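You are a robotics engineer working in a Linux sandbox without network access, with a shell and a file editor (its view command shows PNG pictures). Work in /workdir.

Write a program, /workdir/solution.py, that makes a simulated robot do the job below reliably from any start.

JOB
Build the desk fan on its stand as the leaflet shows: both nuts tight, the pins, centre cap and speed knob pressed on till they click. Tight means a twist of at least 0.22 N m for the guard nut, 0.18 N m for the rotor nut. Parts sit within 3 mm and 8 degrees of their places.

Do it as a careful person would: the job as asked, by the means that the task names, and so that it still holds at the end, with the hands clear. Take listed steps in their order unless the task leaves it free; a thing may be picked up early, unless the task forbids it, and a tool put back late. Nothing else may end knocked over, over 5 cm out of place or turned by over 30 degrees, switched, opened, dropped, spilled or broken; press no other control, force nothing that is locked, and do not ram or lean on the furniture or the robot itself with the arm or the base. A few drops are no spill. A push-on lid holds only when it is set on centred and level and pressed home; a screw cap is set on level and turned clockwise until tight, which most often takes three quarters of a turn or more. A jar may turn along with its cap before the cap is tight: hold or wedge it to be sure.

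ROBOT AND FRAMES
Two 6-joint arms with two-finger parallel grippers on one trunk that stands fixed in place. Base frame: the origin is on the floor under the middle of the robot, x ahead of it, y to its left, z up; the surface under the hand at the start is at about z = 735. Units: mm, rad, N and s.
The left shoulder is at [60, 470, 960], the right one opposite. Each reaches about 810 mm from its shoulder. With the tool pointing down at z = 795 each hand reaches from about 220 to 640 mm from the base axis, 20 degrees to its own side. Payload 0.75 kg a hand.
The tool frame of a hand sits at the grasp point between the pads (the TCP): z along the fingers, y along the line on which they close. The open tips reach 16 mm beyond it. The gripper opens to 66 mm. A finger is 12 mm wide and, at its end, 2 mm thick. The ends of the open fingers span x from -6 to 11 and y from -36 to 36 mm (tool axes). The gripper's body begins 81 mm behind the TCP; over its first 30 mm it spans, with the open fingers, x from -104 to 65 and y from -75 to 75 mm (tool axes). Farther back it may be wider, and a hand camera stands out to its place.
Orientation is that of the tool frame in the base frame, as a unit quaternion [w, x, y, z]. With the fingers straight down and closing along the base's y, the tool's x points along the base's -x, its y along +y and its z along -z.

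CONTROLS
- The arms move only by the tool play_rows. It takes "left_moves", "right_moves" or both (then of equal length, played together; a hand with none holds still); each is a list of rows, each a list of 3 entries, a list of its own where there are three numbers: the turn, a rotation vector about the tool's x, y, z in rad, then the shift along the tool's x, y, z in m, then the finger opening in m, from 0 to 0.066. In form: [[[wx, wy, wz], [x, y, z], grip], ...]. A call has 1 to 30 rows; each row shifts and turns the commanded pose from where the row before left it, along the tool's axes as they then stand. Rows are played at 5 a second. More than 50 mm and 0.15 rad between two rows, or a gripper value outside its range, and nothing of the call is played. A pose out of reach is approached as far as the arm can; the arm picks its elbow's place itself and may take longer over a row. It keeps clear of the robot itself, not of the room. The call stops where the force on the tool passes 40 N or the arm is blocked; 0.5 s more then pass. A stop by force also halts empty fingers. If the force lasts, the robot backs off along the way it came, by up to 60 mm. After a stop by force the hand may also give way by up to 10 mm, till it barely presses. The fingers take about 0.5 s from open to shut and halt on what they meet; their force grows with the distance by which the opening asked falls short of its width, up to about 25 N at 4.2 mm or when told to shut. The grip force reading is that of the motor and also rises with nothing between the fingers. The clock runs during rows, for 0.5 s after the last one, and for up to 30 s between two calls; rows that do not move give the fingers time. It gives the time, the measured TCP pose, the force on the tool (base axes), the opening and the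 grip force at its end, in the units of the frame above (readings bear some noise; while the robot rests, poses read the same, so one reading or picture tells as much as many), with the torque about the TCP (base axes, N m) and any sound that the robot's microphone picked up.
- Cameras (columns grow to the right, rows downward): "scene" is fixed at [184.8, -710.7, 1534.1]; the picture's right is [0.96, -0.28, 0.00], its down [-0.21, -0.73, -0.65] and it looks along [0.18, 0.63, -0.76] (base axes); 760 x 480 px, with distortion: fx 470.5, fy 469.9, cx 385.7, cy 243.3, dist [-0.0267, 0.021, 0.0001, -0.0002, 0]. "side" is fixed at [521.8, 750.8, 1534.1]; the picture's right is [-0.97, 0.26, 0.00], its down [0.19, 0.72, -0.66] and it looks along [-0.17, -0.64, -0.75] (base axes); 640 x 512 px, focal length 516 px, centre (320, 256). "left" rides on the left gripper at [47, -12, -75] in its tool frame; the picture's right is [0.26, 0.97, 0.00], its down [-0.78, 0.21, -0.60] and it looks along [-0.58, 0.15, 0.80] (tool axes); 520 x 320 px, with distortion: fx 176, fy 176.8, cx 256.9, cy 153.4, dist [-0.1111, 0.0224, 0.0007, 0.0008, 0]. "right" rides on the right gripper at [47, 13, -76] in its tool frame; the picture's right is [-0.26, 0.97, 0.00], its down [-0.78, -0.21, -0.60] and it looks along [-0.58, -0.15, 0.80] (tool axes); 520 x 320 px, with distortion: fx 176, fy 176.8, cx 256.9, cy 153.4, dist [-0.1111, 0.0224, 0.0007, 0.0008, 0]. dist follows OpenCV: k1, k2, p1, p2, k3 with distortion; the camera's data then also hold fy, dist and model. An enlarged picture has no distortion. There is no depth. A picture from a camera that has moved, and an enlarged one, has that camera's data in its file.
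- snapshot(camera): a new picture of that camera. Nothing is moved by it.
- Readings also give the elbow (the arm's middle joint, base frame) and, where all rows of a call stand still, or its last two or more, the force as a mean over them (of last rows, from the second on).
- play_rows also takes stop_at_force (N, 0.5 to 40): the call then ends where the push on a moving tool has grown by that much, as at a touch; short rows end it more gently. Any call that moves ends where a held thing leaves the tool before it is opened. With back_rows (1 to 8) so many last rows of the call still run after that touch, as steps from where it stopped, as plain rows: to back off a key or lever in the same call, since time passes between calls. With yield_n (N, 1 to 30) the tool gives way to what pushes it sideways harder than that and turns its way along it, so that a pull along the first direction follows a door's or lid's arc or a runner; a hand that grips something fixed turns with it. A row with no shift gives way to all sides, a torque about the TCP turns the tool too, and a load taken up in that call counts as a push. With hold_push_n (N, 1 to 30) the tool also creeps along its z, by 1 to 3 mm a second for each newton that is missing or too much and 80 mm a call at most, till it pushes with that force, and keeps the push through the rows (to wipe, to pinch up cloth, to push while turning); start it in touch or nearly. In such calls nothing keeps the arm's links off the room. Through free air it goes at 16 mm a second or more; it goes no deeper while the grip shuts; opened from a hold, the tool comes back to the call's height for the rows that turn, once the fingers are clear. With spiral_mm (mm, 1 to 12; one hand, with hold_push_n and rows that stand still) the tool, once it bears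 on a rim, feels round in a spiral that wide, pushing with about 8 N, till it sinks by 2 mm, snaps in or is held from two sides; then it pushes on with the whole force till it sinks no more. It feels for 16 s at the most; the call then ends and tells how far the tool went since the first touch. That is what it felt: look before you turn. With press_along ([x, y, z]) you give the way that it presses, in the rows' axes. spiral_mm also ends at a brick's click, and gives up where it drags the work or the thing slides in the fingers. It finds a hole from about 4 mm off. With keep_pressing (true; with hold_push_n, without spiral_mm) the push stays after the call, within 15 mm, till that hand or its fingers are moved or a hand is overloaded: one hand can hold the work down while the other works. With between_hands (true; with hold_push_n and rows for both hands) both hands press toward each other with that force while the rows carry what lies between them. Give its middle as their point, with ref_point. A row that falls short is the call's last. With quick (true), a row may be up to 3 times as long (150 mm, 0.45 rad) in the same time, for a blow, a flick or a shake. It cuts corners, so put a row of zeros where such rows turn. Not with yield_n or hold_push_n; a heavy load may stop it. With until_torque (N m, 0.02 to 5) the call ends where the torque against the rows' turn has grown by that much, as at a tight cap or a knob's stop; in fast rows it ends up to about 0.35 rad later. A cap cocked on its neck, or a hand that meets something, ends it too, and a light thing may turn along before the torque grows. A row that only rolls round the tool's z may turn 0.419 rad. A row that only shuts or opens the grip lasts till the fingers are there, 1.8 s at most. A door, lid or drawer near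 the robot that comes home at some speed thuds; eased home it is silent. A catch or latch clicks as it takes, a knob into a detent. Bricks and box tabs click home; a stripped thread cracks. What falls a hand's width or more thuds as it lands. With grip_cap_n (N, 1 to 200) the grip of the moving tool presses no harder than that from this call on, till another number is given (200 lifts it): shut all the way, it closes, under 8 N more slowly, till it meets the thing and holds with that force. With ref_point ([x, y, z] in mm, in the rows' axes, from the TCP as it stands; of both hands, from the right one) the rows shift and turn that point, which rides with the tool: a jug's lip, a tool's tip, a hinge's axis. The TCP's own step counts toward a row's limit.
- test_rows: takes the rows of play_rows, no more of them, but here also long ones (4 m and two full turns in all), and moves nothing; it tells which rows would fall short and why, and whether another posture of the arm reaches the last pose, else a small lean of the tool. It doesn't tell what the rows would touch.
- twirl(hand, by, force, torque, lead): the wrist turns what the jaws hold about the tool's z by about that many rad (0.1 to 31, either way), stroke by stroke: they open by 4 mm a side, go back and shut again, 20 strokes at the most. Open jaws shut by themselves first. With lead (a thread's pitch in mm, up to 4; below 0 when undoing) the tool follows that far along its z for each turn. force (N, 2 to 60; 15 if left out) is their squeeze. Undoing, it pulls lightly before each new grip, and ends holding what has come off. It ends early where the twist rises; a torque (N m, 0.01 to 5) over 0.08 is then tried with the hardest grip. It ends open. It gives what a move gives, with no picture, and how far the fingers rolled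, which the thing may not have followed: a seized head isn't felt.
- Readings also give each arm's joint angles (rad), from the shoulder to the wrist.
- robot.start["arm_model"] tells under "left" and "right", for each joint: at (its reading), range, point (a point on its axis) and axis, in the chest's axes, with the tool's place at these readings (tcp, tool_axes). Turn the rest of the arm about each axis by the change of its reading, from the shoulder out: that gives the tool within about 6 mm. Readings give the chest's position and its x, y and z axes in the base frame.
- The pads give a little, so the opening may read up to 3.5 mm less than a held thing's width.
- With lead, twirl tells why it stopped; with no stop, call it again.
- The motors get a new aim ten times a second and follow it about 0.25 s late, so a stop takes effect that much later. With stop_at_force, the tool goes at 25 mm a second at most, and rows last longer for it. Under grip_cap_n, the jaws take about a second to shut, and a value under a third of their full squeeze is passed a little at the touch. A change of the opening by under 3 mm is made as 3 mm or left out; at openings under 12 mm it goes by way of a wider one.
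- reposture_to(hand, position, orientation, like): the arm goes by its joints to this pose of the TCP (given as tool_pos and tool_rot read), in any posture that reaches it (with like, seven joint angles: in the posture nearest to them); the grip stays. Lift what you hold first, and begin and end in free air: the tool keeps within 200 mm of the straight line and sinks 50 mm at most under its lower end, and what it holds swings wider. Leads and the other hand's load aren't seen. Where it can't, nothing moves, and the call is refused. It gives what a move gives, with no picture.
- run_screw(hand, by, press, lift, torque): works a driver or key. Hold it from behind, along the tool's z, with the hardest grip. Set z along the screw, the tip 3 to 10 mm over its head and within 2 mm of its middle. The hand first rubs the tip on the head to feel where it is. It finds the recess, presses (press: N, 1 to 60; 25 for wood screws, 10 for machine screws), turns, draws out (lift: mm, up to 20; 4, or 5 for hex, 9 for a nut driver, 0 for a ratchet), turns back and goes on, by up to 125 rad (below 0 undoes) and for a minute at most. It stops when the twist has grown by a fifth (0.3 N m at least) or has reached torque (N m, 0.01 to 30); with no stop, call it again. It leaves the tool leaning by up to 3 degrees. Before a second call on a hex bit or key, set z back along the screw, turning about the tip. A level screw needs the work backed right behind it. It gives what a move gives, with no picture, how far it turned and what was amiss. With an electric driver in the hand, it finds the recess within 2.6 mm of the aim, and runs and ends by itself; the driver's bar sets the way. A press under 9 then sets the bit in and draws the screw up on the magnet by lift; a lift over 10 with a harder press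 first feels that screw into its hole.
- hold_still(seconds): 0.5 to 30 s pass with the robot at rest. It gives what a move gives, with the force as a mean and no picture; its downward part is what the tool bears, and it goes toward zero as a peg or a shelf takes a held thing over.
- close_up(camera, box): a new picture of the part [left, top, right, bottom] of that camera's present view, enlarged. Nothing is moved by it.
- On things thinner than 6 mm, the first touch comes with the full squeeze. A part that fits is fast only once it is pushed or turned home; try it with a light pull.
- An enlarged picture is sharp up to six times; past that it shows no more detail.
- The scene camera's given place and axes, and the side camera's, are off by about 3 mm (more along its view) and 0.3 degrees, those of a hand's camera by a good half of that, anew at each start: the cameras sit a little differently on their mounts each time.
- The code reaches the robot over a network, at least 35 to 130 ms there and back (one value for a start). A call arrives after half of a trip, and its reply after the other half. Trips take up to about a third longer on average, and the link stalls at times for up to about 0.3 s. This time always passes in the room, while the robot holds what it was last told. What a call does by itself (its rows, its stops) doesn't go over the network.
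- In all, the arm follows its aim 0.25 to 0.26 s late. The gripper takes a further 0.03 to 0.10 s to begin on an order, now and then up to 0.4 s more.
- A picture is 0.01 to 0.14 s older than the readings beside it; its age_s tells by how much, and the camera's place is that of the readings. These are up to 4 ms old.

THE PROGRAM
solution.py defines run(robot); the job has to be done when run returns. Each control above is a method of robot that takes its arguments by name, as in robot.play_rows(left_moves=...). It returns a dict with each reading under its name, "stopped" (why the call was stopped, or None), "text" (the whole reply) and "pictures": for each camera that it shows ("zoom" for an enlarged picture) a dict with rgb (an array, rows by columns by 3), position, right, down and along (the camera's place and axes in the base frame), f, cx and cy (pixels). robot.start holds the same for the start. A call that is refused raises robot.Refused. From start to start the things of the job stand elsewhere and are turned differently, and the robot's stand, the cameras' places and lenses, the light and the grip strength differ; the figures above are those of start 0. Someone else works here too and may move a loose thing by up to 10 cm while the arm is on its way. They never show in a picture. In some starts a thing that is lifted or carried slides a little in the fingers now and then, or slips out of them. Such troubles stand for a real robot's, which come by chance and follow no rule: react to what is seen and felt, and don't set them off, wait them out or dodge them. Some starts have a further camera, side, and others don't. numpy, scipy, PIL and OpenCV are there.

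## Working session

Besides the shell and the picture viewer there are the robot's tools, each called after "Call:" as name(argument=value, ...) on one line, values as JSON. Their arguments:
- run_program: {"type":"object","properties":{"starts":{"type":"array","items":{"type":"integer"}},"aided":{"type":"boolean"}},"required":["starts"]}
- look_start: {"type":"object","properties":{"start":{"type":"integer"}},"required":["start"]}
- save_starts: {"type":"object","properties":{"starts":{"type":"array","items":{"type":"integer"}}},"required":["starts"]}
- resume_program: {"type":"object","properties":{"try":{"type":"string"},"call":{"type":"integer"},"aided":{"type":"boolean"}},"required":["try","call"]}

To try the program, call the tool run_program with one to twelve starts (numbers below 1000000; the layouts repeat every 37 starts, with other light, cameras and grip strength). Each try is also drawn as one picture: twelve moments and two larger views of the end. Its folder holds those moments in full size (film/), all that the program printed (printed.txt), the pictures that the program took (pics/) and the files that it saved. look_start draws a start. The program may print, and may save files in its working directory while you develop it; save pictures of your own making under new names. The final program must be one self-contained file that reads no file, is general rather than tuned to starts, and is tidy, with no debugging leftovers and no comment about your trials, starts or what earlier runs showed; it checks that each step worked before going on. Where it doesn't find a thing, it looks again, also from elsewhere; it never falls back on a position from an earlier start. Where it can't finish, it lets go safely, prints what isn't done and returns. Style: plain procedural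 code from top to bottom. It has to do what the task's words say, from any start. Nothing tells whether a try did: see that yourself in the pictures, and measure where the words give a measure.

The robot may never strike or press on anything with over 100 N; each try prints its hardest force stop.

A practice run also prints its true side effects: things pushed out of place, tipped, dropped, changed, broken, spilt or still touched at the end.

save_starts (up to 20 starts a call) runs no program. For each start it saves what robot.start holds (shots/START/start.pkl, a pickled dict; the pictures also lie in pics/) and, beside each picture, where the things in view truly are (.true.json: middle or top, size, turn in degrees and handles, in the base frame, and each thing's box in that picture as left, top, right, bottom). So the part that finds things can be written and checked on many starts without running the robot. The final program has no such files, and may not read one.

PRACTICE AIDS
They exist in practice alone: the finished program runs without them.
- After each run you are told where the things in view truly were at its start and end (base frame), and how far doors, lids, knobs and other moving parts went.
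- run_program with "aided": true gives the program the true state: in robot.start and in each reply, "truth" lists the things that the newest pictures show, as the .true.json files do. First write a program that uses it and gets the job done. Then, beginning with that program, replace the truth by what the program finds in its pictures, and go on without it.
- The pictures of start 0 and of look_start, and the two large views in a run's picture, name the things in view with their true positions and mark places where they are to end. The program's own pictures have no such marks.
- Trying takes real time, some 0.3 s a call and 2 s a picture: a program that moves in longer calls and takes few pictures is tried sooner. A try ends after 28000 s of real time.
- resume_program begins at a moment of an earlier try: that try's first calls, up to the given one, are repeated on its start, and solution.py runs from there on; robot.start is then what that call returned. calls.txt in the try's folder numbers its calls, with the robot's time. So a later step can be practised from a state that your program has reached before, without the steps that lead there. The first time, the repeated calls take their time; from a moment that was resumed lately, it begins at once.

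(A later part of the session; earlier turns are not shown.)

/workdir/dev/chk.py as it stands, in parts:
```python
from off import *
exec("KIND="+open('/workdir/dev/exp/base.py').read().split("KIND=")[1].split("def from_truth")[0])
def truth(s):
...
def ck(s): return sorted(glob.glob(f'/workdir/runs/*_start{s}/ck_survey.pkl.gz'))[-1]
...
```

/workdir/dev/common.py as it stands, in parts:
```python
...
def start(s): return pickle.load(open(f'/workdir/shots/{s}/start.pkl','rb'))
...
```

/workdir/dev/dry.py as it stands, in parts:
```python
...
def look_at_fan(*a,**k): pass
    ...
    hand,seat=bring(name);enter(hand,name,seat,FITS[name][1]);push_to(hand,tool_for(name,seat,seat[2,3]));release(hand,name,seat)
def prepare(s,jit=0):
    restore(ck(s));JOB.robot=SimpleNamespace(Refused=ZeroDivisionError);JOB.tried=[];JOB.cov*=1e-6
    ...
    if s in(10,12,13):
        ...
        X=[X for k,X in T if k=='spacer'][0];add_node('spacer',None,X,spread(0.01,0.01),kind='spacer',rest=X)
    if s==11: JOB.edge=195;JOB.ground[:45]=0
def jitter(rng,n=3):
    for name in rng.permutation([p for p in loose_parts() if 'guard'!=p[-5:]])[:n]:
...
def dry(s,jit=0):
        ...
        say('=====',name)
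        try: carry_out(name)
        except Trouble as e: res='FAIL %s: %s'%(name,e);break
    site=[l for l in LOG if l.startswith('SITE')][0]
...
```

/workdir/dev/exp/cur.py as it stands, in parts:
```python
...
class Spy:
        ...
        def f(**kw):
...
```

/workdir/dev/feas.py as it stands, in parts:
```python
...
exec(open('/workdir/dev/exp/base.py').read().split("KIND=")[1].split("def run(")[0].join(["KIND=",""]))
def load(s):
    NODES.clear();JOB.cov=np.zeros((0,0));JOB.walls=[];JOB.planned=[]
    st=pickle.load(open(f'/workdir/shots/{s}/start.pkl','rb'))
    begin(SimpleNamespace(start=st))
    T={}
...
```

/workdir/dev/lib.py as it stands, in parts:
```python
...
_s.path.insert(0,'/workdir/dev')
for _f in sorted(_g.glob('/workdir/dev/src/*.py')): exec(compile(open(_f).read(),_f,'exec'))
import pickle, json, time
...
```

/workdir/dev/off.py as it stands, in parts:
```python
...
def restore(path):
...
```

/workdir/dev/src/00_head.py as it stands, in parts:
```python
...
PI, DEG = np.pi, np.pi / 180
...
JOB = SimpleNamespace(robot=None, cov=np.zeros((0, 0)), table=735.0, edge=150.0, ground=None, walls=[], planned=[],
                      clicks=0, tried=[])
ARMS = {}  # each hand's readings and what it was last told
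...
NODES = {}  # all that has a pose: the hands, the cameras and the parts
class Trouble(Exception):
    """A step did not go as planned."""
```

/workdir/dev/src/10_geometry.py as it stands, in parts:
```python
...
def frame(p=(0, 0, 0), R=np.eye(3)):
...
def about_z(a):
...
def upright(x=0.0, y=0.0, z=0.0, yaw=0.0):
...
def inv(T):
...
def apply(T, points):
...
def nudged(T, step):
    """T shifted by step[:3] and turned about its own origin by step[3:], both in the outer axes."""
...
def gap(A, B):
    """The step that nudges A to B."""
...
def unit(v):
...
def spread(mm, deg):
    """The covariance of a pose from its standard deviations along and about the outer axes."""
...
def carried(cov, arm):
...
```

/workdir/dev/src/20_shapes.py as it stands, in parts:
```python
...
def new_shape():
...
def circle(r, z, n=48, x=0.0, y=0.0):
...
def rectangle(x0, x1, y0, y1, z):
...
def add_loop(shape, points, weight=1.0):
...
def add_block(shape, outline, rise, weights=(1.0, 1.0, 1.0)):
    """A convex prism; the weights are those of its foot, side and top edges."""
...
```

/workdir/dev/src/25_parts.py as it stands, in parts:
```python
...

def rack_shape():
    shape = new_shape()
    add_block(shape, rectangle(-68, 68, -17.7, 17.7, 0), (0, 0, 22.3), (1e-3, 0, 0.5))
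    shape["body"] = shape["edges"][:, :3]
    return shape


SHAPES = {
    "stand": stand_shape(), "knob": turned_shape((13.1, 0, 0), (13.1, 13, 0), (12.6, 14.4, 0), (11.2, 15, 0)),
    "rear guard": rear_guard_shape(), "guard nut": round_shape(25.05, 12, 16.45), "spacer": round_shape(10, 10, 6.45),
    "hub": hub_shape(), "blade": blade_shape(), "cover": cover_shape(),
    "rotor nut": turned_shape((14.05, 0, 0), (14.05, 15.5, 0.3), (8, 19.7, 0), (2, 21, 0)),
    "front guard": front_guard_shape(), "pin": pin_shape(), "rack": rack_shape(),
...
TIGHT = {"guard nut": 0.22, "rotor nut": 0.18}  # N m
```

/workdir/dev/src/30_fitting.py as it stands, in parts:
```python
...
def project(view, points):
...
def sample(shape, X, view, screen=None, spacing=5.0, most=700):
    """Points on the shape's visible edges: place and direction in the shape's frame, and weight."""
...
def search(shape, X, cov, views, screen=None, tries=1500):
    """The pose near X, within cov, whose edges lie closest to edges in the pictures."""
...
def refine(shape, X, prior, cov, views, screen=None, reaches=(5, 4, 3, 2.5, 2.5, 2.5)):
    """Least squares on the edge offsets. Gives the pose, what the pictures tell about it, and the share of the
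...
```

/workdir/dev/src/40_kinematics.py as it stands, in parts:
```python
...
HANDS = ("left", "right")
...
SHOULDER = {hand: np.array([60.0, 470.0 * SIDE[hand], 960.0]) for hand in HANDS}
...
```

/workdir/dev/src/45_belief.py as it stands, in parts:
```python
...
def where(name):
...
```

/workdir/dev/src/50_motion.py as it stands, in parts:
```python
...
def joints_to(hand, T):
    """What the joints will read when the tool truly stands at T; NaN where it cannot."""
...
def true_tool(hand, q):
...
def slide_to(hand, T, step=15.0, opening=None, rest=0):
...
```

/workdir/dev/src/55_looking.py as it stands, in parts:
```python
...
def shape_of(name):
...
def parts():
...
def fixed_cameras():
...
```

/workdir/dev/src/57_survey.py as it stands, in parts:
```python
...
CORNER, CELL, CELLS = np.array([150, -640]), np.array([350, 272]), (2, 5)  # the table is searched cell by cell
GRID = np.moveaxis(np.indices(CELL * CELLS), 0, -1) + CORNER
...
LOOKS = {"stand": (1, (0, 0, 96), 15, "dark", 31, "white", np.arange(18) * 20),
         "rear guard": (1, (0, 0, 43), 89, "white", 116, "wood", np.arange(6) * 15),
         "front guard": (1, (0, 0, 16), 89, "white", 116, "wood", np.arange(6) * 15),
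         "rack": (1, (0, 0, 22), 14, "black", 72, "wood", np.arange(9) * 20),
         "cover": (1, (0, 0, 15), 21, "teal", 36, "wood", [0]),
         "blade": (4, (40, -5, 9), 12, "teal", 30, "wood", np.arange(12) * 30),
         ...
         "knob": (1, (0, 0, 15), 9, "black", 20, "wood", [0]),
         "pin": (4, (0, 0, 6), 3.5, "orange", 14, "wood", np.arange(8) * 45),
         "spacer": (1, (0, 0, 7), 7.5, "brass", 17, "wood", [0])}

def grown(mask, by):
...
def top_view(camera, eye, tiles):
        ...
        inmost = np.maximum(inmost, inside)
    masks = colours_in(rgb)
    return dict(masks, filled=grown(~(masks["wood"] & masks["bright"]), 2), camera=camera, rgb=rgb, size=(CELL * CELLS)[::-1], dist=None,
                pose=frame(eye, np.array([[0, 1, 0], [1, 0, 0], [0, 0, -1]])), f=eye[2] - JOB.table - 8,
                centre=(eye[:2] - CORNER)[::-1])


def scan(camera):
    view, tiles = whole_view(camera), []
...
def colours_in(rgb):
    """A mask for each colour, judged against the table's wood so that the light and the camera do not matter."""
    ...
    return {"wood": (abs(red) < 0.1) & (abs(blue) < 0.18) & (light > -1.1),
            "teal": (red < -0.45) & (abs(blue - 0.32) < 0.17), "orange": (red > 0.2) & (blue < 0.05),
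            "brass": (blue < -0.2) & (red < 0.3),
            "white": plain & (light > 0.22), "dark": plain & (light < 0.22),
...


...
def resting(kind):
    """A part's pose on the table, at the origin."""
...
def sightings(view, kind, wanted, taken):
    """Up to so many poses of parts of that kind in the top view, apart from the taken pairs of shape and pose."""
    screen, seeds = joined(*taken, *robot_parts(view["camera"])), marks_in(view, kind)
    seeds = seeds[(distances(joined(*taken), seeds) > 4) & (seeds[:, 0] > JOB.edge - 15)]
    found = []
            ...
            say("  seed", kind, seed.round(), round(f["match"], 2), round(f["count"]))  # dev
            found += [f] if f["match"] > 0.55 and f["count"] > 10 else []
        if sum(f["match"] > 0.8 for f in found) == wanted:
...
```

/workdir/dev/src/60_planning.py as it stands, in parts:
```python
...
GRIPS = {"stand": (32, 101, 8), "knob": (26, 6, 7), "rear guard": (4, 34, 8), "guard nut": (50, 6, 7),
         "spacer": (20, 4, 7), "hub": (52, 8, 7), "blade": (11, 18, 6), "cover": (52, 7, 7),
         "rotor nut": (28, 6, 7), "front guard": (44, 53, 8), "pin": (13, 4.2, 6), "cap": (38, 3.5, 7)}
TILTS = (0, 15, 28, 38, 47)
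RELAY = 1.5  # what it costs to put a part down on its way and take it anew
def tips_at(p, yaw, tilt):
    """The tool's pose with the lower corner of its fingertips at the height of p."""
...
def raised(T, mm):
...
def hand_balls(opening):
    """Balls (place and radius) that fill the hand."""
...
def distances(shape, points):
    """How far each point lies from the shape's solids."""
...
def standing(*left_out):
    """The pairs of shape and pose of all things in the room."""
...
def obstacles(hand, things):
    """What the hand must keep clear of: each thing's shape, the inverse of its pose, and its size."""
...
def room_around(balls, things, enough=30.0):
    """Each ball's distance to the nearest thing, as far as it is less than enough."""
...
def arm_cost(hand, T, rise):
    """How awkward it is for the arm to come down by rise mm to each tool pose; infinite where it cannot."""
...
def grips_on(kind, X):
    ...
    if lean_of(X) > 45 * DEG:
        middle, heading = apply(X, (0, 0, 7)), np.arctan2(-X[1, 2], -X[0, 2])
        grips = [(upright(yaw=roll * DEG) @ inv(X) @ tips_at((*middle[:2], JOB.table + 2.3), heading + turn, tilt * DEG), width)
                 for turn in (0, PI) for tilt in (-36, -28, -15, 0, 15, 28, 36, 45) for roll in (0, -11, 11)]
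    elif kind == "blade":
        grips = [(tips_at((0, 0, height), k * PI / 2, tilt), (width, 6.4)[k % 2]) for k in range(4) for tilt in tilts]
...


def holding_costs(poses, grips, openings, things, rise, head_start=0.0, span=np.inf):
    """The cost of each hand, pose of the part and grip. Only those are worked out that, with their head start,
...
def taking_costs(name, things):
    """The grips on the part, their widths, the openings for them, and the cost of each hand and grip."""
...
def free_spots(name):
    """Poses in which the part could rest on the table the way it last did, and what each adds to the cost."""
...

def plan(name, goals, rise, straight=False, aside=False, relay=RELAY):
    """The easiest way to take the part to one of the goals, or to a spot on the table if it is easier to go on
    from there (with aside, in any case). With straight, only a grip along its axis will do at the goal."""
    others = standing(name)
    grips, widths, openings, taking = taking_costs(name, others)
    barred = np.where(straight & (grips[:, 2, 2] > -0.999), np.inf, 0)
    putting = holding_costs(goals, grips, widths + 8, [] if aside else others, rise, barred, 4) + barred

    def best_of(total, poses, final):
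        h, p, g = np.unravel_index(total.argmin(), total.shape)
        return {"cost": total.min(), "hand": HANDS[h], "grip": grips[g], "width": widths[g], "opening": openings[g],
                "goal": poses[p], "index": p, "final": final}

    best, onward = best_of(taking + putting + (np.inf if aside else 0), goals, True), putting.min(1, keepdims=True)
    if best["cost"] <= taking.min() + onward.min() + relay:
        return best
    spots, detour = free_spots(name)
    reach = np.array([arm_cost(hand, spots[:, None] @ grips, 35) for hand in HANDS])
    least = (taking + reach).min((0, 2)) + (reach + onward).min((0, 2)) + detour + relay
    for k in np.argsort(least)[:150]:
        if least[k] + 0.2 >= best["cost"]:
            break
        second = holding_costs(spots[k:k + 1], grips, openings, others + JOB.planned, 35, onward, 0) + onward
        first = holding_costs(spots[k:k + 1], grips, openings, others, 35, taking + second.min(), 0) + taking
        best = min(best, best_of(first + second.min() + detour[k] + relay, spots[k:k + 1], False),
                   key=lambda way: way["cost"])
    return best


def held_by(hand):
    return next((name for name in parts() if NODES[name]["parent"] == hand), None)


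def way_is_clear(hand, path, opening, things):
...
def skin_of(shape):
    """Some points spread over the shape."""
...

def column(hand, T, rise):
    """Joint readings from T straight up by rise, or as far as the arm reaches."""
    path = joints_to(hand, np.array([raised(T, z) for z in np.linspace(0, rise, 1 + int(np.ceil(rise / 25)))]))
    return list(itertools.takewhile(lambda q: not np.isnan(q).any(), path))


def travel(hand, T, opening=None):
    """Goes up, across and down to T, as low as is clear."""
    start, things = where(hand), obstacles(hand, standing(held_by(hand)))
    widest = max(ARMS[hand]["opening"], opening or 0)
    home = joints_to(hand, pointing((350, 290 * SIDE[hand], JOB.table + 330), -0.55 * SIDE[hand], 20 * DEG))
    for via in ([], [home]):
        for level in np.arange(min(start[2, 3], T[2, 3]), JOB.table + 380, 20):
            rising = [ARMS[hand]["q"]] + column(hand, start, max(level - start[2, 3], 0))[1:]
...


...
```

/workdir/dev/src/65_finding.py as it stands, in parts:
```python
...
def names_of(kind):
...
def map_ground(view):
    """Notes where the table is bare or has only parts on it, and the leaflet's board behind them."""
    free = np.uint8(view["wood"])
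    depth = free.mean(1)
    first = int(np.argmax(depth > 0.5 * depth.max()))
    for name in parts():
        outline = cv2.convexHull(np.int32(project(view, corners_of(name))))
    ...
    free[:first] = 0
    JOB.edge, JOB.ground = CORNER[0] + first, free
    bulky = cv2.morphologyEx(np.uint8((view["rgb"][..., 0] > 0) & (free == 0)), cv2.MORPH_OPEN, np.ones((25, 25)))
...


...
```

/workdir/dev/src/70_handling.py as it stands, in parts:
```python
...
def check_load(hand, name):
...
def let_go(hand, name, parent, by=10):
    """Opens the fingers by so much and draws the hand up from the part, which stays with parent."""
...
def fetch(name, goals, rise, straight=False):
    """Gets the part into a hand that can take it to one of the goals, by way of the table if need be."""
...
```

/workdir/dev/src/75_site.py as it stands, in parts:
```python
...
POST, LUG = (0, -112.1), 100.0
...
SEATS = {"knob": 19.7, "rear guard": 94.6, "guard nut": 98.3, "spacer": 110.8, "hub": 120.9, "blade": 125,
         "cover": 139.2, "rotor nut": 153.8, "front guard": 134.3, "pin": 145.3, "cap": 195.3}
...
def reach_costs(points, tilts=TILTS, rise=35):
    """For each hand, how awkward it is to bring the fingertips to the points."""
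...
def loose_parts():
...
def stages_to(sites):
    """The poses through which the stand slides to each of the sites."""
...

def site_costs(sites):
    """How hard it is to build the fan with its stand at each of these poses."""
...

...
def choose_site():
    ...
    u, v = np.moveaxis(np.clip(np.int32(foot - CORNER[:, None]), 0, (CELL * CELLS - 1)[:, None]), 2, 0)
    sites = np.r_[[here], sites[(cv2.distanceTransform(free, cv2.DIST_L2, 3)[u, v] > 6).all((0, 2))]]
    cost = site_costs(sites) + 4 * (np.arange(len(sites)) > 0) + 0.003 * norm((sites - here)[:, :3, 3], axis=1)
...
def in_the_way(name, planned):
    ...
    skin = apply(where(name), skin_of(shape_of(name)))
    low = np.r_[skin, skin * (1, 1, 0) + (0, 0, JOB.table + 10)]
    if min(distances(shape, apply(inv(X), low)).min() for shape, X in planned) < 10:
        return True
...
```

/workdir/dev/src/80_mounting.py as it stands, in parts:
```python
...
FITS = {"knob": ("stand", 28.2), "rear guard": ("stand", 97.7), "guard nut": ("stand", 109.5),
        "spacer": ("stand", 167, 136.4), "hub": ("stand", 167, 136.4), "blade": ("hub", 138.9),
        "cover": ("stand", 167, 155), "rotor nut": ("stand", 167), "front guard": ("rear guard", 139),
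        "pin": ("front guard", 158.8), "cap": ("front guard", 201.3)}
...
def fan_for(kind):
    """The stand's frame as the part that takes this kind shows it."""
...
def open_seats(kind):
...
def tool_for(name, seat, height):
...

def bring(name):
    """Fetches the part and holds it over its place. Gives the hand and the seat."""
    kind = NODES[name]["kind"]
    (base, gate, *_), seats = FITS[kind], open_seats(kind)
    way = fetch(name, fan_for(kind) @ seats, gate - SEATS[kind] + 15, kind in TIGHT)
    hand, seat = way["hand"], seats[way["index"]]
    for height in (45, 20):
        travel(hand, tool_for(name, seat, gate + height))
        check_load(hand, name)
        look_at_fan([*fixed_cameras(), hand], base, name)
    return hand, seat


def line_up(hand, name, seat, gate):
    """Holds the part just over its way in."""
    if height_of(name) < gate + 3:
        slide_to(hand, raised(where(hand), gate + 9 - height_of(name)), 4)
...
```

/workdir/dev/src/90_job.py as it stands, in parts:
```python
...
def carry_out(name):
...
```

```bash
cd /workdir/dev && cp -r src /workdir/dev/src_026 && python - <<'E'
import re
def sub(f,a,b,n=1):
    p='/workdir/dev/src/'+f;t=open(p).read();assert t.count(a)>=1,(f,a);open(p,'w').write(t.replace(a,b,n))
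open('/workdir/dev/ed.py','w').write('''def sub(f,a,b,n=1):
    import glob
    p,=glob.glob('/workdir/dev/src/'+f+'*.py');t=open(p).read();assert t.count(a)==n,(f,t.count(a),a);open(p,'w').write(t.replace(a,b))
def fun(f,name,new):
    import glob,re
    p,=glob.glob('/workdir/dev/src/'+f+'*.py');t=open(p).read()
    m=re.search(r'^def '+name+r'\\(.*?(?=^\\S|\\Z)',t[t.index('def '+name+'('):][1:].join(['d','']),re.S|re.M)
    i=t.index('\\ndef '+name+'(')+1;m=re.search(r'\\n\\n\\n|\\n*\\Z',t[i:]);j=i+m.start()
    open(p,'w').write(t[:i]+new.strip('\\n')+t[j:] if new.strip() else t[:i]+t[j+3:])
''')
E
python - <<'E'
import sys;sys.path.insert(0,'/workdir/dev')
from ed import *
fun('25','rack_shape','''
def rack_shape():
    shape = new_shape()
    add_block(shape, rectangle(-68, 68, -17.9, 17.9, 0), (0, 0, 18.5), (1e-3, 0, 0.5))
    shape["body"] = shape["edges"][:, :3]
    for x in (-51, -17, 17, 51):
        add_loop(shape, circle(2.8, 18.5, 16, x), 3)
    return shape
''')
sub('57','''"rack": (1, (0, 0, 22), 14''','''"rack": (1, (0, 0, 18), 14''')
sub('57','''         "pin": (4, (0, 0, 6), 3.5, "orange", 14, "wood", np.arange(8) * 45),
         "spacer": (1, (0, 0, 7), 7.5, "brass", 17, "wood", [0])}''','''         "spacer": (1, (0, 0, 7), 7.5, "brass", 17, "wood", [0]),
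         "pin": (4, (0, 0, 6), 3.5, "orange", 14, "wood", np.arange(8) * 45)}''')
sub('57','''"teal": (red < -0.45) & (abs(blue - 0.32) < 0.17), "orange": (red > 0.2) & (blue < 0.05),
            "brass": (blue < -0.2) & (red < 0.3),''','''"teal": (red < -0.45) & (abs(blue - 0.32) < 0.17), "brass": (blue < -0.2) & (red < 0.3),
            "orange": (red > 0.2) & (blue < 0.05) & (blue > -2.8 * red),''')
sub('57','''    masks = colours_in(rgb)
    return dict(masks, filled=grown(~(masks["wood"] & masks["bright"]), 2), camera=camera, rgb=rgb, size=(CELL * CELLS)[::-1], dist=None,
                pose=frame(eye, np.array([[0, 1, 0], [1, 0, 0], [0, 0, -1]])), f=eye[2] - JOB.table - 8,
                centre=(eye[:2] - CORNER)[::-1])''','''    masks = colours_in(rgb)
    bare = masks["wood"] & masks["bright"]
    if camera == "scene":
        JOB.edge = CORNER[0] + np.argmax(bare.mean(1) > 0.4 * bare.mean(1).max())
    return dict(masks, filled=grown(~bare, 2), camera=camera, rgb=rgb, size=(CELL * CELLS)[::-1], dist=None,
                pose=frame(eye, np.array([[0, 1, 0], [1, 0, 0], [0, 0, -1]])), f=eye[2] - JOB.table - 8,
                centre=(eye[:2] - CORNER)[::-1])''')
sub('57','''(seeds[:, 0] > JOB.edge - 15)]''','''(seeds[:, 0] > JOB.edge - 25)]''')
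sub('57','''if f["match"] > 0.55 and f["count"] > 10''','''if f["match"] > 0.6 and f["count"] > 10''')
sub('65','''    free = np.uint8(view["wood"])
    depth = free.mean(1)
    first = int(np.argmax(depth > 0.5 * depth.max()))
''','''    free, first = np.uint8(view["wood"]), JOB.edge - CORNER[0]
''')
sub('65','''    JOB.edge, JOB.ground = CORNER[0] + first, free''','''    JOB.ground = free''')
E
cat > t1.py <<'E'
from chk import *
for s in range(18):
    restore(ck(s));v=pickle.load(open(f'/tmp/top{s}.pkl','rb'));m=colours_in(v['rgb']);bare=m['wood']&m['bright'];v.update(m)
    e0=JOB.edge;JOB.edge=CORNER[0] + np.argmax(bare.mean(1) > 0.4 * bare.mean(1).max())
    taken=[(shape_of(n),where(n)) for n in parts() if n in('stand','rear guard','front guard')]
    L=[];say=lambda *a:L.append(a[2:]);import lib;lib.say=say
    r=sightings(v,'rack',1,taken)
    print(s,e0,JOB.edge,[X[:2,3].round() for X in r],[(l[0][:2],float(l[1])) for l in L])
E
OMP_NUM_THREADS=1 python t1.py
```

```text
0 196 197 [array([ 322., -390.])] [(array([ 321., -391.]), 1.0)]
1 253 253 [array([ 374., -338.])] [(array([ 377., -340.]), 1.0)]
2 336 341 [array([ 468., -296.])] [(array([ 422., -273.]), 1.0)]
3 243 243 [array([ 371., -389.])] [(array([ 371., -385.]), 1.0)]
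4 245 245 [array([ 371., -391.])] [(array([ 370., -394.]), 0.99)]
5 250 250 [array([ 369., -340.])] [(array([ 372., -340.]), 1.0)]
6 247 247 [array([ 371., -341.])] [(array([ 372., -340.]), 1.0)]
7 246 247 [array([ 374., -542.])] [(array([ 371., -540.]), 1.0)]
8 296 296 [array([ 415., -391.])] [(array([ 458., -389.]), 1.0)]
9 293 294 [array([ 421., -389.])] [(array([ 419., -393.]), 1.0)]
10 245 247 [array([ 374., -442.])] [(array([ 397., -418.]), 1.0)]
11 170 199 [array([ 323., -343.])] [(array([ 323., -343.]), 1.0)]
12 222 206 [array([205., 595.])] [(array([ 372., -389.]), 0.35), (array([228., 595.]), 0.84)]
13 243 245 [array([ 371., -294.])] [(array([ 363., -266.]), 0.99)]
14 195 197 [array([ 322., -441.])] [(array([ 321., -442.]), 1.0)]
15 291 293 [array([ 419., -293.])] [(array([ 442., -265.]), 1.0)]
16 195 195 [array([ 319., -343.])] [(array([ 316., -324.]), 1.0)]
17 218 218 [array([ 323., -340.])] [(array([ 289., -231.]), 0.07), (array([289., -32.]), 0.0), (array([ 373., -340.]), 1.0)]
```

```bash
cd /workdir/dev && python - <<'E'
from ed import *
fun('57','pose_at','''
def pose_at(view, kind, seed, screen):
    """The best fit of a part of that kind that has its mark near the seed, if about half of it shows."""
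    _, mark, *_, yaws = LOOKS[kind]
    reach, turn = (28, 28, 1.5) if kind == "rack" else (5, 5, 1.5), np.ptp(yaws[:2]) / 2.5 + 0.1
    fits = []
    for yaw in yaws:
        X = upright(yaw=yaw * DEG) @ resting(kind)
        arm = X[:3, :3] @ mark
        X, cov = frame(seed - arm, X[:3, :3]), carried(spread(reach, (0.4, 0.4, turn)), -arm)
        start = search(SHAPES[kind], X, cov, [view], screen, 400)
        found = refine(SHAPES[kind], start, X, cov * 2, [view], screen, (4, 3, 2.5, 2.5))
        shown, whole = (sample(SHAPES[kind], found["pose"], view, cover, 1.5)["P"] for cover in (screen, None))
        u, v = np.round(project(view, apply(found["pose"], shown))).astype(int).T
        filled = view["filled"][v, u].sum() / max(len(u), len(whole) / 2, 1)
        fits.append(dict(found, match=found["match"] * filled ** 2))
    return max(fits, key=lambda f: f["match"] * min(f["count"], 20))
''')
E
OMP_NUM_THREADS=1 python t1.py | sed -n '11,18p'
grep -h "see .* \(left\|right\) pin" ../runs/026_start[2345]/log.txt | awk '{print $8}' | sort | uniq -c | head -50 | tr '\n' ' '
```

```text
10 245 247 [array([ 374., -442.])] [(array([ 397., -418.]), 1.0)]
11 170 199 [array([ 323., -343.])] [(array([ 323., -343.]), 1.0)]
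12 222 206 [array([ 323., -388.])] [(array([ 372., -389.]), 1.0)]
13 243 245 [array([ 371., -294.])] [(array([ 363., -266.]), 0.99)]
14 195 197 [array([ 322., -441.])] [(array([ 321., -442.]), 1.0)]
15 291 293 [array([ 419., -293.])] [(array([ 442., -265.]), 1.0)]
16 195 195 [array([ 319., -343.])] [(array([ 316., -324.]), 1.0)]
17 218 218 [] [(array([ 289., -231.]), 0.01), (array([289., -32.]), 0.01), (array([ 373., -340.]), 0.22), (array([ 289., -261.]), 0.0), (array([275., 577.]), 0.04)]
      1 m0.49       1 m0.75       1 m0.76       1 m0.77       3 m0.78       1 m0.79       4 m0.80      10 m0.81       4 m0.82       2 m0.83       8 m0.84      12 m0.85      14 m0.86      14 m0.87      15 m0.88       6 m0.89      13 m0.90      11 m0.91      17 m0.92      14 m0.93       9 m0.94      14 m0.95       5 m0.96       6 m0.97      10 m0.98       2 m0.99       4 m1.00 
```

```bash
cd /workdir/dev && python - <<'E'
from ed import *
sub('60','''        middle, heading = apply(X, (0, 0, 7)), np.arctan2(-X[1, 2], -X[0, 2])
        grips = [(upright(yaw=roll * DEG) @ inv(X) @ tips_at((*middle[:2], JOB.table + 2.3), heading + turn, tilt * DEG), width)
                 for turn in (0, PI) for tilt in (-36, -28, -15, 0, 15, 28, 36, 45) for roll in (0, -11, 11)]
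''','''        heading, grips = np.arctan2(-X[1, 2], -X[0, 2]), []
        for k, tilt, roll in itertools.product(range(4), (-36, -28, -15, 0, 15, 28, 36, 45), (0, -11, 11)):
            endwise = k % 2
            x, y, _ = apply(X, (0, 0, -1 if endwise else 7))
            T = inv(X) @ tips_at((x, y, JOB.table + 2.3), heading + k * PI / 2, tilt * DEG)
            grips += [] if endwise and roll else [(upright(yaw=roll * DEG) @ T, 25 if endwise else width)]
''')
fun('60','plan','''
def plan(name, goals, rise, straight=False, aside=False, relay=RELAY):
    """The easiest way to take the part to one of the goals, or to a spot on the table if it is easier to go on
    from there (with aside, in any case). With straight, only a grip along its axis will do at the goal."""
    others = standing(name)
    grips, widths, openings, taking = taking_costs(name, others)
    taking += widths > GRIPS[NODES[name]["kind"]][0]
    barred = np.where((abs(grips[:, 2, 1]) > 0.5) | straight & (grips[:, 2, 2] > -0.999), np.inf, 0)
    putting = holding_costs(goals, grips, widths + 8, [] if aside else others, rise, barred, 6) + barred

    def best_of(total, poses, final):
        h, p, g = np.unravel_index(total.argmin(), total.shape)
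        return {"cost": total.min(), "hand": HANDS[h], "grip": grips[g], "width": widths[g], "opening": openings[g],
                "goal": poses[p], "index": p, "final": final}

    best, onward = best_of(taking + putting + (np.inf if aside else 0), goals, True), putting.min(1, keepdims=True)
    if best["cost"] <= taking.min() + onward.min() + relay:
        return best
    spots, detour = free_spots(name)
    reach = np.array([arm_cost(hand, spots[:, None] @ grips, 35) for hand in HANDS])
    for onward in (onward, onward.min(0, keepdims=True)):  # failing all else, the other hand goes on from there
        least = (taking + reach).min((0, 2)) + (reach + onward).min((0, 2)) + detour + relay
        for k in np.argsort(least)[:400]:
            if least[k] + 0.3 >= best["cost"]:
                break
            spot = spots[k:k + 1]
            second = (holding_costs(spot, grips, openings, others + JOB.planned, 35, onward, 0) + onward).min()
            first = holding_costs(spot, grips, openings, others, 35, taking + second, 0) + taking
            best = min(best, best_of(first + second + detour[k] + relay, spot, False), key=lambda way: way["cost"])
        if best["cost"] < np.inf:
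            break
    return best
''')
fun('60','column','''
def column(hand, T, rise):
    """Joint readings from T up by rise. Where the arm gets too short, the tool leans toward it or the column ends."""
    path, toward = [], unit(np.cross((0, 0, 1), SHOULDER[hand] - T[:3, 3]))
    for z in np.linspace(0, rise, 1 + int(np.ceil(rise / 25))):
        q = joints_to(hand, np.array([nudged(T, np.r_[0, 0, z, lean * DEG * toward]) for lean in range(1 + int(z / 4))]))
        if np.isnan(q).all():
            break
        path.append(q[np.nanargmax(np.minimum(q[:, 2], 0.65))])
    return path
''')
sub('60','''    widest = max(ARMS[hand]["opening"], opening or 0)
''','''    widest = max(ARMS[hand]["opening"], opening or 0)
    if norm(gap(start, T) * [1, 1, 0, 60, 60, 60]) < 14:
        return slide_to(hand, T, 12, opening, rest=1)
''')
fun('75','site_costs','''
def handover_costs(sites):
    """For the fan at each site, how awkward the best spot is at which one hand can leave a part for the other."""
    roomy = cv2.distanceTransform(JOB.ground, cv2.DIST_L2, 3)[::25, ::25] > 45
    spots = np.c_[GRID[::25, ::25][roomy], np.full(roomy.sum(), JOB.table)]
    cost = reach_costs(spots, TILTS[:4]).sum(0)
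    spots, cost = spots[cost < np.inf], cost[cost < np.inf]
    wrists = [spots + 100 * unit((SHOULDER[hand] - spots) * (1, 1, 0)) for hand in HANDS]
    room = np.min([norm(sites[:, None, :3, 3] - points, axis=2) for points in [spots, *wrists]], 0)
    x, y = np.moveaxis(np.linalg.inv(sites)[:, :2] @ np.c_[spots, np.ones(len(spots))].T, 1, 0)
    blocked = (room < 150) | (abs(x) < 110) & (abs(y + 35) < 145)
    return RELAY + np.where(blocked, np.inf, cost + 0.04 * np.maximum(190 - room, 0)).min(1, initial=12)


def site_costs(sites):
    """How hard it is to build the fan with its stand at each of these poses."""
    def at(x, y, z):
        return (sites @ (x, y, z, 1))[:, :3]

    placing = {"knob": reach_costs(at(*POST, 25), (0, 15)), "guard nut": 3 * reach_costs(at(0, 0, 102), (0,), 110),
               "rotor nut": 3 * reach_costs(at(0, 0, 158), (0,), 50)}
    for k, (pin, blade) in enumerate(zip(names_of("pin"), names_of("blade"))):
        lug = np.array([sites @ upright(yaw=(k + 0.5) * PI / 2) @ tips_at((LUG, 0, 150), turn, -45 * DEG)
                        for turn in (-0.3, 0, 0.3)])
        slot = np.array([sites @ upright(yaw=k * PI / 2) @ tips_at((17, 0, 143), 0, tilt * DEG) for tilt in (-15, -28)])
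        placing[pin] = np.array([arm_cost(hand, lug, 45).min(0) for hand in HANDS])
        placing[blade] = np.minimum([arm_cost(hand, slot, 45).min(0) for hand in HANDS],
                                    reach_costs(at(*about_z(k * PI / 2) @ (17, 0, 143)), (0,), 45))
    on_shaft, handover = 1.5 * reach_costs(at(0, 0, 130), rise=80), handover_costs(sites)
    total, back = 0, np.linalg.inv(stages_to(sites))
    for name in loose_parts():
        kind, outline = NODES[name]["kind"], apply(where(name), skin_of(shape_of(name))[::8])
        taking = np.minimum(reach_costs(outline.mean(0, keepdims=True)), 99)
        near = back[:, :, :2] @ np.c_[outline, np.ones(len(outline))].T
        under = ((abs(near[:, :, 0]) < 80) & (abs(near[:, :, 1] + 35) < 113)).any((0, 2))
        beside = norm(near[-1].mean(-1), axis=1) < 165 * (kind not in ("knob", "rear guard"))
        in_the_way = (under | beside) * RELAY * (4 if kind.endswith("guard") else 1)
        fetching = np.maximum(np.minimum(taking - taking.min(), handover * (3 if kind.endswith("guard") else 1)), in_the_way)
        total = total + (placing.get(name, on_shaft) + fetching).min(0)
    return total
''')
sub('75','''[u, v] > 6).all((0, 2))]]''','''[u, v] > 12).all((0, 2))]]''')
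sub('75','''    low = np.r_[skin, skin * (1, 1, 0) + (0, 0, JOB.table + 10)]
    if min(distances(shape, apply(inv(X), low)).min() for shape, X in planned) < 10:''','''    swept = np.concatenate([skin * (1, 1, 0) + (0, 0, JOB.table + z) for z in (10, 100, 115, 135)])
    if min(distances(shape, apply(inv(X), swept)).min() for shape, X in planned) < 12:''')
fun('80','bring','''
def bring(name):
    """Fetches the part and holds it over its place. Gives the hand and the seat."""
    kind = NODES[name]["kind"]
    (base, gate, *_), seats = FITS[kind], open_seats(kind)
    way = fetch(name, fan_for(kind) @ seats, gate - SEATS[kind] + 22, kind in TIGHT)
    hand, seat = way["hand"], seats[way["index"]]
    for rise in (max(25, 160 - gate) if kind != "knob" else 25, 0):
        above = column(hand, tool_for(name, seat, gate + 18), rise)
        if not above:
            raise Trouble(f"out of the {hand} arm's reach")
        travel(hand, true_tool(hand, above[-1]))
        check_load(hand, name)
        look_at_fan([*fixed_cameras(), hand], base, name)
    return hand, seat
''')
E
python - <<'E'
p='/workdir/dev/dry.py';t=open(p).read()
t=t.replace('''def prepare(s,jit=0):''','''_release=release
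def release(hand,name,seat):
    kind=NODES[name]['kind'];base=FITS[kind][0];X=fan_for(kind)@seat
    let_go(hand,name,base);NODES[name]['pose']=inv(where(base))@X
def put_down(hand,name,X):
    travel(hand, raised(X @ inv(NODES[name]["pose"]), 18));slide_to(hand,X @ inv(NODES[name]["pose"]));let_go(hand,name,None);NODES[name]['pose']=NODES[name]['rest']=X
RACK={2:(468,-296),6:(371,-341),7:(374,-542),12:(323,-388),13:(371,-294),15:(419,-293),16:(319,-343),17:(323,-340),3:(371,-389),11:(323,-343)}
def prepare(s,jit=0):''')
t=t.replace('''    if s==11: JOB''','''    if s in RACK: NODES['rack']['pose']=upright(*RACK[s],735)
    if s==11: JOB''')
open(p,'w').write(t)
E
time ./D
```

```text
0 e196  [311.   0.] -165  aside 2 grips 24 92s ok []
1 e253  [348. 140.] 165  aside 4 grips 26 48s ok ['blade 4=3.7']
2 e336  [431. 140.] 165  aside 2 grips 25 41s ok ['knobef=4.3', 'pin 1=3.8', 'pin 3=3.5', 'pin 4=4.8']
3 e243  [378. -80.] -165  aside 4 grips 25 57s ok ['pin 3=3.7']
4 e245  [400. 120.] -105  aside 4 grips 26 46s ok []
5 e250  [345.  20.] 180  aside 3 grips 25 88s FAIL pin 3: no way to bring the pin 3 to its place ['blade 4=3.7', 'pin 1=4.3']
6 e247  [342.  80.] 180  aside 4 grips 26 59s ok ['pin 1=4.1', 'pin 3=3.9']
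7 e246  [ 401. -100.] 15  aside 3 grips 25 73s ok ['pin 1=5.7', 'pin 3=4.1']
8 e296  [391. 120.] 75  aside 2 grips 24 46s ok ['pin 2=3.9', 'pin 4=3.9']
9 e293  [408. 140.] -15  aside 4 grips 27 44s ok ['pin 1=4.1']
10 e245  [340.   0.] 105  aside 3 grips 23 74s ok ['pin 3=4.3', 'pin 4=4.1']
11 e195  [290.   0.] 105  aside 3 grips 26 55s ok []
12 e222  [317. -60.] 180  aside 4 grips 23 73s FAIL pin 3: no clear way for the right arm ['pin 3=5.9']
13 e243  [326.    94.36] 87  aside 2 grips 23 63s ok ['pin 1=3.5']
14 e195  [290. -60.] 30  aside 3 grips 25 72s ok ['blade 4=3.6', 'pin 3=4.5']
15 e291  [406. 140.] -15  aside 5 grips 26 39s ok ['pin 4=3.5']
16 e195  [290.   0.] 15  aside 4 grips 26 59s ok []
17 e218  [333. 180.] 60  aside 2 grips 19 27s FAIL pin 3: no way to bring the pin 3 to its place ['knobef=4.4', 'spacer=4.0', 'pin 3=inf']
real	9m31.675s
user	17m3.076s
sys	0m32.676s
```

```bash
cd /workdir/dev && for s in 5 12 17; do grep -h "SITE\|ASIDE\|PLAN pin" /tmp/dry$s.txt | cut -c1-150; echo; done; python - <<'E'
import cv2,numpy as np
im=np.vstack([cv2.imread(f'/tmp/dry{s}.png')[:520] for s in (5,12,17)]);cv2.imwrite('/workdir/view/a.png',cv2.resize(im,None,fx=0.8,fy=0.8,interpolation=cv2.INTER_AREA))
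E
```

```text
SITE [497.65  79.26] -89 -> [345.  20.] 180 cost [18.92   inf 18.92] [0.43]
ASIDE guard nut left cost 1.92 [375. 311. 735.]
ASIDE pin 3 right cost 4.96 [ 600. -341.  741.]
ASIDE blade 3 left cost 2.59 [602. 453. 735.]
PLAN pin 1 right cost 4.32 True [274. -51. 893.] tilt [28. 62.]
PLAN pin 2 right cost 4.85 False [ 325. -240.  741.] tilt [15. 15.]
PLAN pin 2 right cost 2.97 True [416. -51. 893.] tilt [36. 54.]
PLAN pin 3 right cost 4.49 False [ 600. -340.  741.] tilt [0. 0.]
PLAN pin 3 right cost 5.99 False [ 601. -340.  741.] tilt [0. 0.]
PLAN pin 3 right cost 7.49 False [ 601. -340.  741.] tilt [0. 0.]
PLAN pin 3 right cost 8.99 False [ 600. -340.  741.] tilt [0. 0.]

SITE [495.27   7.41] 73 -> [317. -60.] 180 cost [18.77   inf 18.77] [1.19]
ASIDE blade 3 right cost 2.13 [ 369. -238.  735.]
ASIDE blade 1 right cost 2.27 [ 475. -394.  735.]
ASIDE pin 3 right cost 5.39 [ 650. -365.  741.]
ASIDE guard nut right cost 5.24 [ 651. -415.  735.]
PLAN pin 1 right cost 4.47 False [ 401. -290.  741.] tilt [0. 0.]
PLAN pin 1 right cost 2.84 True [ 388. -131.  893.] tilt [36. 54.]
PLAN pin 2 right cost 2.84 True [ 246. -131.  893.] tilt [36. 54.]
PLAN pin 3 right cost 5.91 True [246.  11. 893.] tilt [45. 45.]

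SITE [439.62  88.13] 12 -> [333. 180.] 60 cost [21.96   inf 21.96] [0.09]
ASIDE guard nut left cost 1.78 [450. 436. 735.]
ASIDE blade 1 left cost 2.15 [522. 481. 735.]
PLAN pin 1 right cost 2.98 True [359.  83. 893.] tilt [36. 54.]
PLAN pin 2 right cost 7.55 False [ 375. -139.  741.] tilt [28. 28.]
PLAN pin 2 left cost 2.83 True [307. 277. 893.] tilt [36. 54.]
PLAN pin 3 left cost inf True [236. 154. 893.] tilt [ 36. 126.]
```

View /workdir/view/a.png

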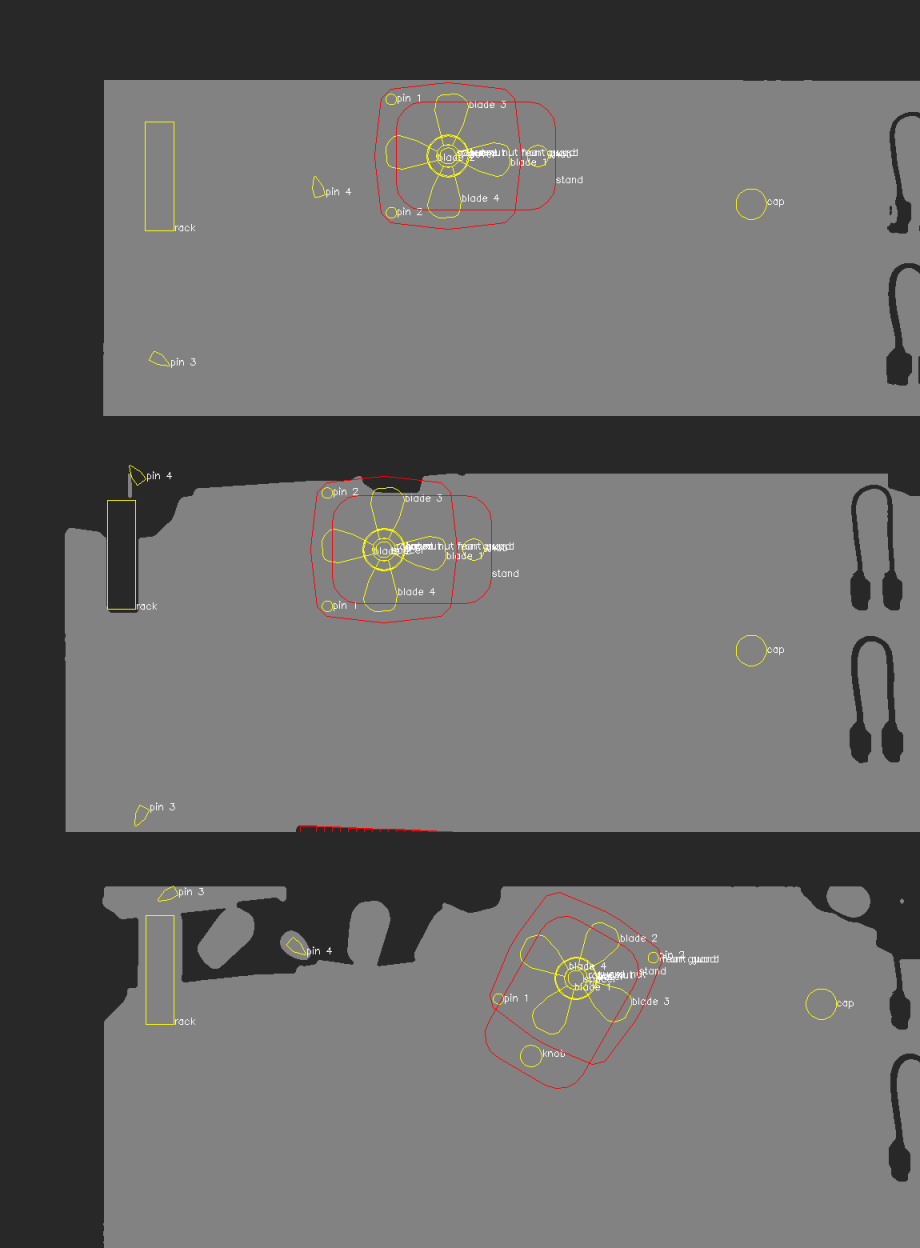

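```bash
cd /workdir/dev && export OMP_NUM_THREADS=1 && python - <<'E'
p='/workdir/dev/dry.py';t=open(p).read()
t=t.replace("""        try: carry_out(name)
""","""        pickle.dump((NODES,ARMS,{k:v for k,v in vars(JOB).items() if k!='robot'}),open(f'/tmp/pre{s}.pkl','wb'))
        try: carry_out(name)
""").replace("def jitter(","""def load(s):
    n,a,j=pickle.load(open(f'/tmp/pre{s}.pkl','rb'));NODES.clear();NODES.update(n);ARMS.update(a);vars(JOB).update(j);JOB.robot=SimpleNamespace(Refused=ZeroDivisionError);W['n']=0
def jitter(""")
open(p,'w').write(t)
E
(python dry.py "[5]" & python dry.py "[17,12]"; wait)
cat > t2.py <<'E'
exec(open('/workdir/dev/dry.py').read().split("if __name__")[0])
load(17);name='pin 3';print(where(name)[:3,3],where(name)[:3,2])
grips,w,o,tk=taking_costs(name,standing(name));print('taking',tk.min(),np.isfinite(tk).sum())
T=where(name)@grips;ac=arm_cost('right',T,35);th=obstacles('right',standing())
for g in np.flatnonzero(np.isfinite(ac)):
    if w[g]<20: continue
    balls=hand_balls(o[g]);wanted=np.clip(2+0.12*(15-balls[:,2]),2,14);b=balls.copy();b[:,:3]=apply(T[g],b[:,:3])
    r=np.min([room_around(b+(0,0,z,0),th) for z in np.linspace(0,35,4)],0);k=(r/wanted).argmin()
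    print(g,w[g],T[g][:3,2],T[g][:3,0],round(ac[g],2),round((r/wanted).min(),2),balls[k],b[k,:3])
load(5);name='pin 3';others=standing(name);grips,w,o,tk=taking_costs(name,others)
goals=fan_for('pin')@open_seats('pin');barred=np.where(abs(grips[:,2,1])>0.5,np.inf,0)
put=holding_costs(goals,grips,w+8,others,35.5,barred,6)+barred;onward=put.min(1,keepdims=True)
print('onward',[(h,g,round(onward[h,0,g],2),round(np.arccos(-(where(name)@grips[g])[2,2])/DEG)) for h,_,g in np.argwhere(np.isfinite(onward))])
spots,det=free_spots(name);reach=np.array([arm_cost(hand, spots[:, None] @ grips, 35) for hand in HANDS])
least=(tk+reach).min((0,2))+(reach+onward).min((0,2))+det;order=np.argsort(least);print(np.isfinite(least).sum());n=0
for i,k in enumerate(order[:np.isfinite(least).sum()]):
    sp=spots[k:k+1];sec=(holding_costs(sp,grips,o,others+JOB.planned,35,onward,0)+onward).min()
    if sec<np.inf:
        fi=(holding_costs(sp,grips,o,others,35,tk+sec,0)+tk).min();print(i,sp[0,:2,3],round(least[k],2),round(sec,2),round(fi,2));n+=1
        if n>8: break
E
python t2.py
```

```text
17 e218  [333. 180.] 60  aside 2 grips 19 31s FAIL pin 3: no way to bring the pin 3 to its place ['knobef=4.4', 'spacer=4.0', 'pin 3=inf']
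5 e250  [345.  20.] 180  aside 3 grips 25 71s FAIL pin 3: no way to bring the pin 3 to its place ['blade 4=3.7', 'pin 1=4.3']
12 e222  [317. -60.] 180  aside 4 grips 23 52s FAIL pin 3: no clear way for the right arm ['pin 3=5.9']Traceback (most recent call last):
  File "/workdir/dev/t2.py", line 1, in <module>
    exec(open('/workdir/dev/dry.py').read().split("if __name__")[0])
    ~~~~^^^^^^^^^^^^^^^^^^^^^^^^^^^^^^^^^^^^^^^^^^^^^^^^^^^^^^^^^^^^
  File "<string>", line 3
    exec(open('/workdir/dev/lib.py').read());exec(open('/workdir/dev/off.py').read().replace('from lib import *',''));exec(open('/workdir/dev/chk.py').read().replace('from off import *','').split("
                                                                                                                                                                                                    ^
SyntaxError: unterminated string literal (detected at line 3)
```

```bash
cd /workdir/dev && export OMP_NUM_THREADS=1 && sed -i '1s/.*/from dry import */' t2.py && python t2.py
```

```text
[ 228.47 -330.75  741.45] [-0.5   0.87 -0.  ]
taking inf 0
24 25.0 [-0.51 -0.29 -0.81] [-0.7  -0.4   0.59] 0.8 -0.79 [ -5.  -25.3  -9.    4.7] [ 259.43 -343.28  754.37]
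25 25.0 [-0.41 -0.23 -0.88] [-0.77 -0.44  0.47] 0.48 -0.33 [ -5.  -25.3  -9.    4.7] [ 257.48 -344.4   756.61]
26 25.0 [-0.22 -0.13 -0.97] [-0.84 -0.48  0.26] 0.15 0.26 [ -5.  -25.3  -9.    4.7] [ 253.67 -346.59  759.45]
27 25.0 [ 0.  0. -1.] [-0.87 -0.5   0.  ] 1.09 -0.84 [ 50.  12. -84.  16.] [ 182.25 -344.65  836.3 ]
57 25.0 [ 0.41  0.23 -0.88] [0.77 0.44 0.47] 3.77 -4.28 [ -88.    0. -135.   28.] [  98.29 -406.8   828.9 ]
59 25.0 [ 0.  0. -1.] [ 0.87  0.5  -0.  ] 5.2 -0.61 [ -88.    0. -135.   28.] [ 150.09 -376.99  887.3 ]
onward [(np.int64(0), np.int64(7), np.float64(8.95), 19), (np.int64(0), np.int64(9), np.float64(6.14), 0), (np.int64(0), np.int64(10), np.float64(6.91), 11), (np.int64(0), np.int64(11), np.float64(6.97), 11), (np.int64(0), np.int64(12), np.float64(4.59), 15), (np.int64(0), np.int64(13), np.float64(4.7), 19), (np.int64(0), np.int64(14), np.float64(5.6), 19), (np.int64(0), np.int64(15), np.float64(2.41), 28), (np.int64(0), np.int64(16), np.float64(2.41), 30), (np.int64(0), np.int64(17), np.float64(2.4), 30), (np.int64(0), np.int64(18), np.float64(1.87), 36), (np.int64(0), np.int64(19), np.float64(1.89), 37), (np.int64(0), np.int64(20), np.float64(1.89), 37), (np.int64(0), np.int64(21), np.float64(1.35), 45), (np.int64(0), np.int64(22), np.float64(1.36), 46), (np.int64(0), np.int64(23), np.float64(1.35), 46), (np.int64(0), np.int64(32), np.float64(1.97), 36), (np.int64(0), np.int64(33), np.float64(1.97), 37), (np.int64(0), np.int64(34), np.float64(1.97), 37), (np.int64(0), np.int64(35), np.float64(2.57), 28), (np.int64(0), np.int64(36), np.float64(2.57), 30), (np.int64(0), np.int64(37), np.float64(2.57), 30), (np.int64(0), np.int64(38), np.float64(4.71), 15), (np.int64(0), np.int64(39), np.float64(4.96), 19), (np.int64(0), np.int64(40), np.float64(5.11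), 19), (np.int64(0), np.int64(41), np.float64(6.25), 0), (np.int64(0), np.int64(42), np.float64(7.03), 11), (np.int64(0), np.int64(43), np.float64(7.06), 11), (np.int64(0), np.int64(45), np.float64(8.87), 19)]
200
105 [475.22 110.36] 5.82 13.07 inf
106 [300.01 185.43] 5.94 9.03 inf
107 [300.22 185.36] 6.07 12.77 inf
112 [325.22 185.36] 6.15 12.77 inf
113 [299.57 185.01] 6.25 5.96 inf
120 [325.01 185.43] 7.18 12.8 inf
121 [324.57 185.01] 7.21 5.96 inf
122 [325.22 210.36] 7.36 6.33 inf
123 [299.64 210.22] 7.38 6.33 inf
```

```bash
cd /workdir/dev && export OMP_NUM_THREADS=1 && cat > t3.py <<'E'
from dry import *
import collections
xs=[]
for s in range(20):
    for k,X in truth(s):
        if X[0,3]<262: xs.append((s,k,*X[:2,3].round().astype(int).tolist()))
print(xs)
load(17);name='pin 3'
def fam(X,tilts,offs,gapw,rolls=(0,)):
    heading=np.arctan2(-X[1,2],-X[0,2]);G=[]
    for k,tilt,off,roll in itertools.product(range(4),tilts,offs,rolls):
        x,y,_=apply(X,(0,0,-1 if k%2 else 7))
        T=tips_at((x,y,JOB.table+2.3),heading+k*PI/2+off*DEG,tilt*DEG)
        if roll and k%2: continue
        G.append((upright(yaw=roll*DEG)@inv(X)@T,(25 if k%2 else 13+abs(off)/6)+2*gapw))
    return np.array([g for g,_ in G]),np.array([o for _,o in G])
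for n in ('pin 4',): NODES[n]['pose']=upright(600,-300,735)
base=(-36,-28,-15,0,15,28,36,45);fine=(-36,-28,-21,-15,-8,0,8,15,21,28,36,45)
for lab,a in dict(base=(base,(0,),6,(0,-11,11)),fine=(fine,(0,),4.5,(0,-11,11)),off=(fine,(0,-15,15),5,(0,))).items():
  for x,y in ((217,-330),(226,-330),(217,-270),(217,-390),(217,-450)):
    r=[]
    for yaw in range(0,360,20):
        X=upright(x,y,0,yaw*DEG)@resting('pin');NODES[name]['pose']=X
        G,o=fam(X,*a);c=holding_costs(X[None],G,o,standing(),35,0,0).min();r.append('-' if c==np.inf else str(min(int(c),9)))
    print(lab,x,y,''.join(r))
E
python t3.py
```

```text
[(0, 'hub', 255, 195), (0, 'pin', 223, -367), (3, 'blade', 262, -224), (7, 'guard nut', 260, -6), (10, 'pin', 256, -150), (11, 'guard nut', 233, 197), (11, 'rotor nut', 240, 339), (11, 'pin', 220, 32), (12, 'blade', 261, -308), (12, 'cover', 253, 317), (12, 'rotor nut', 235, 136), (12, 'pin', 223, -370), (14, 'pin', 234, -230), (14, 'pin', 230, -143), (16, 'rotor nut', 233, 169), (17, 'pin', 226, -331), (17, 'pin', 230, -393), (18, 'guard nut', 254, 182)]
base 217 -330 13311125101-201133
base 226 -330 2---15-31113-15---
base 217 -270 000000031001000010
base 217 -390 111010011013010000
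base 217 -450 001000010013000000
fine 217 -330 012111131013101121
fine 226 -330 23--01321112301--3
fine 217 -270 000000021001000010
fine 217 -390 011010010012010000
fine 217 -450 001000010012000000
off 217 -330 001111111011101110
off 226 -330 24-0005111110003-2
off 217 -270 000000001000000000
off 217 -390 000000000010000000
off 217 -450 000000000000000000
```

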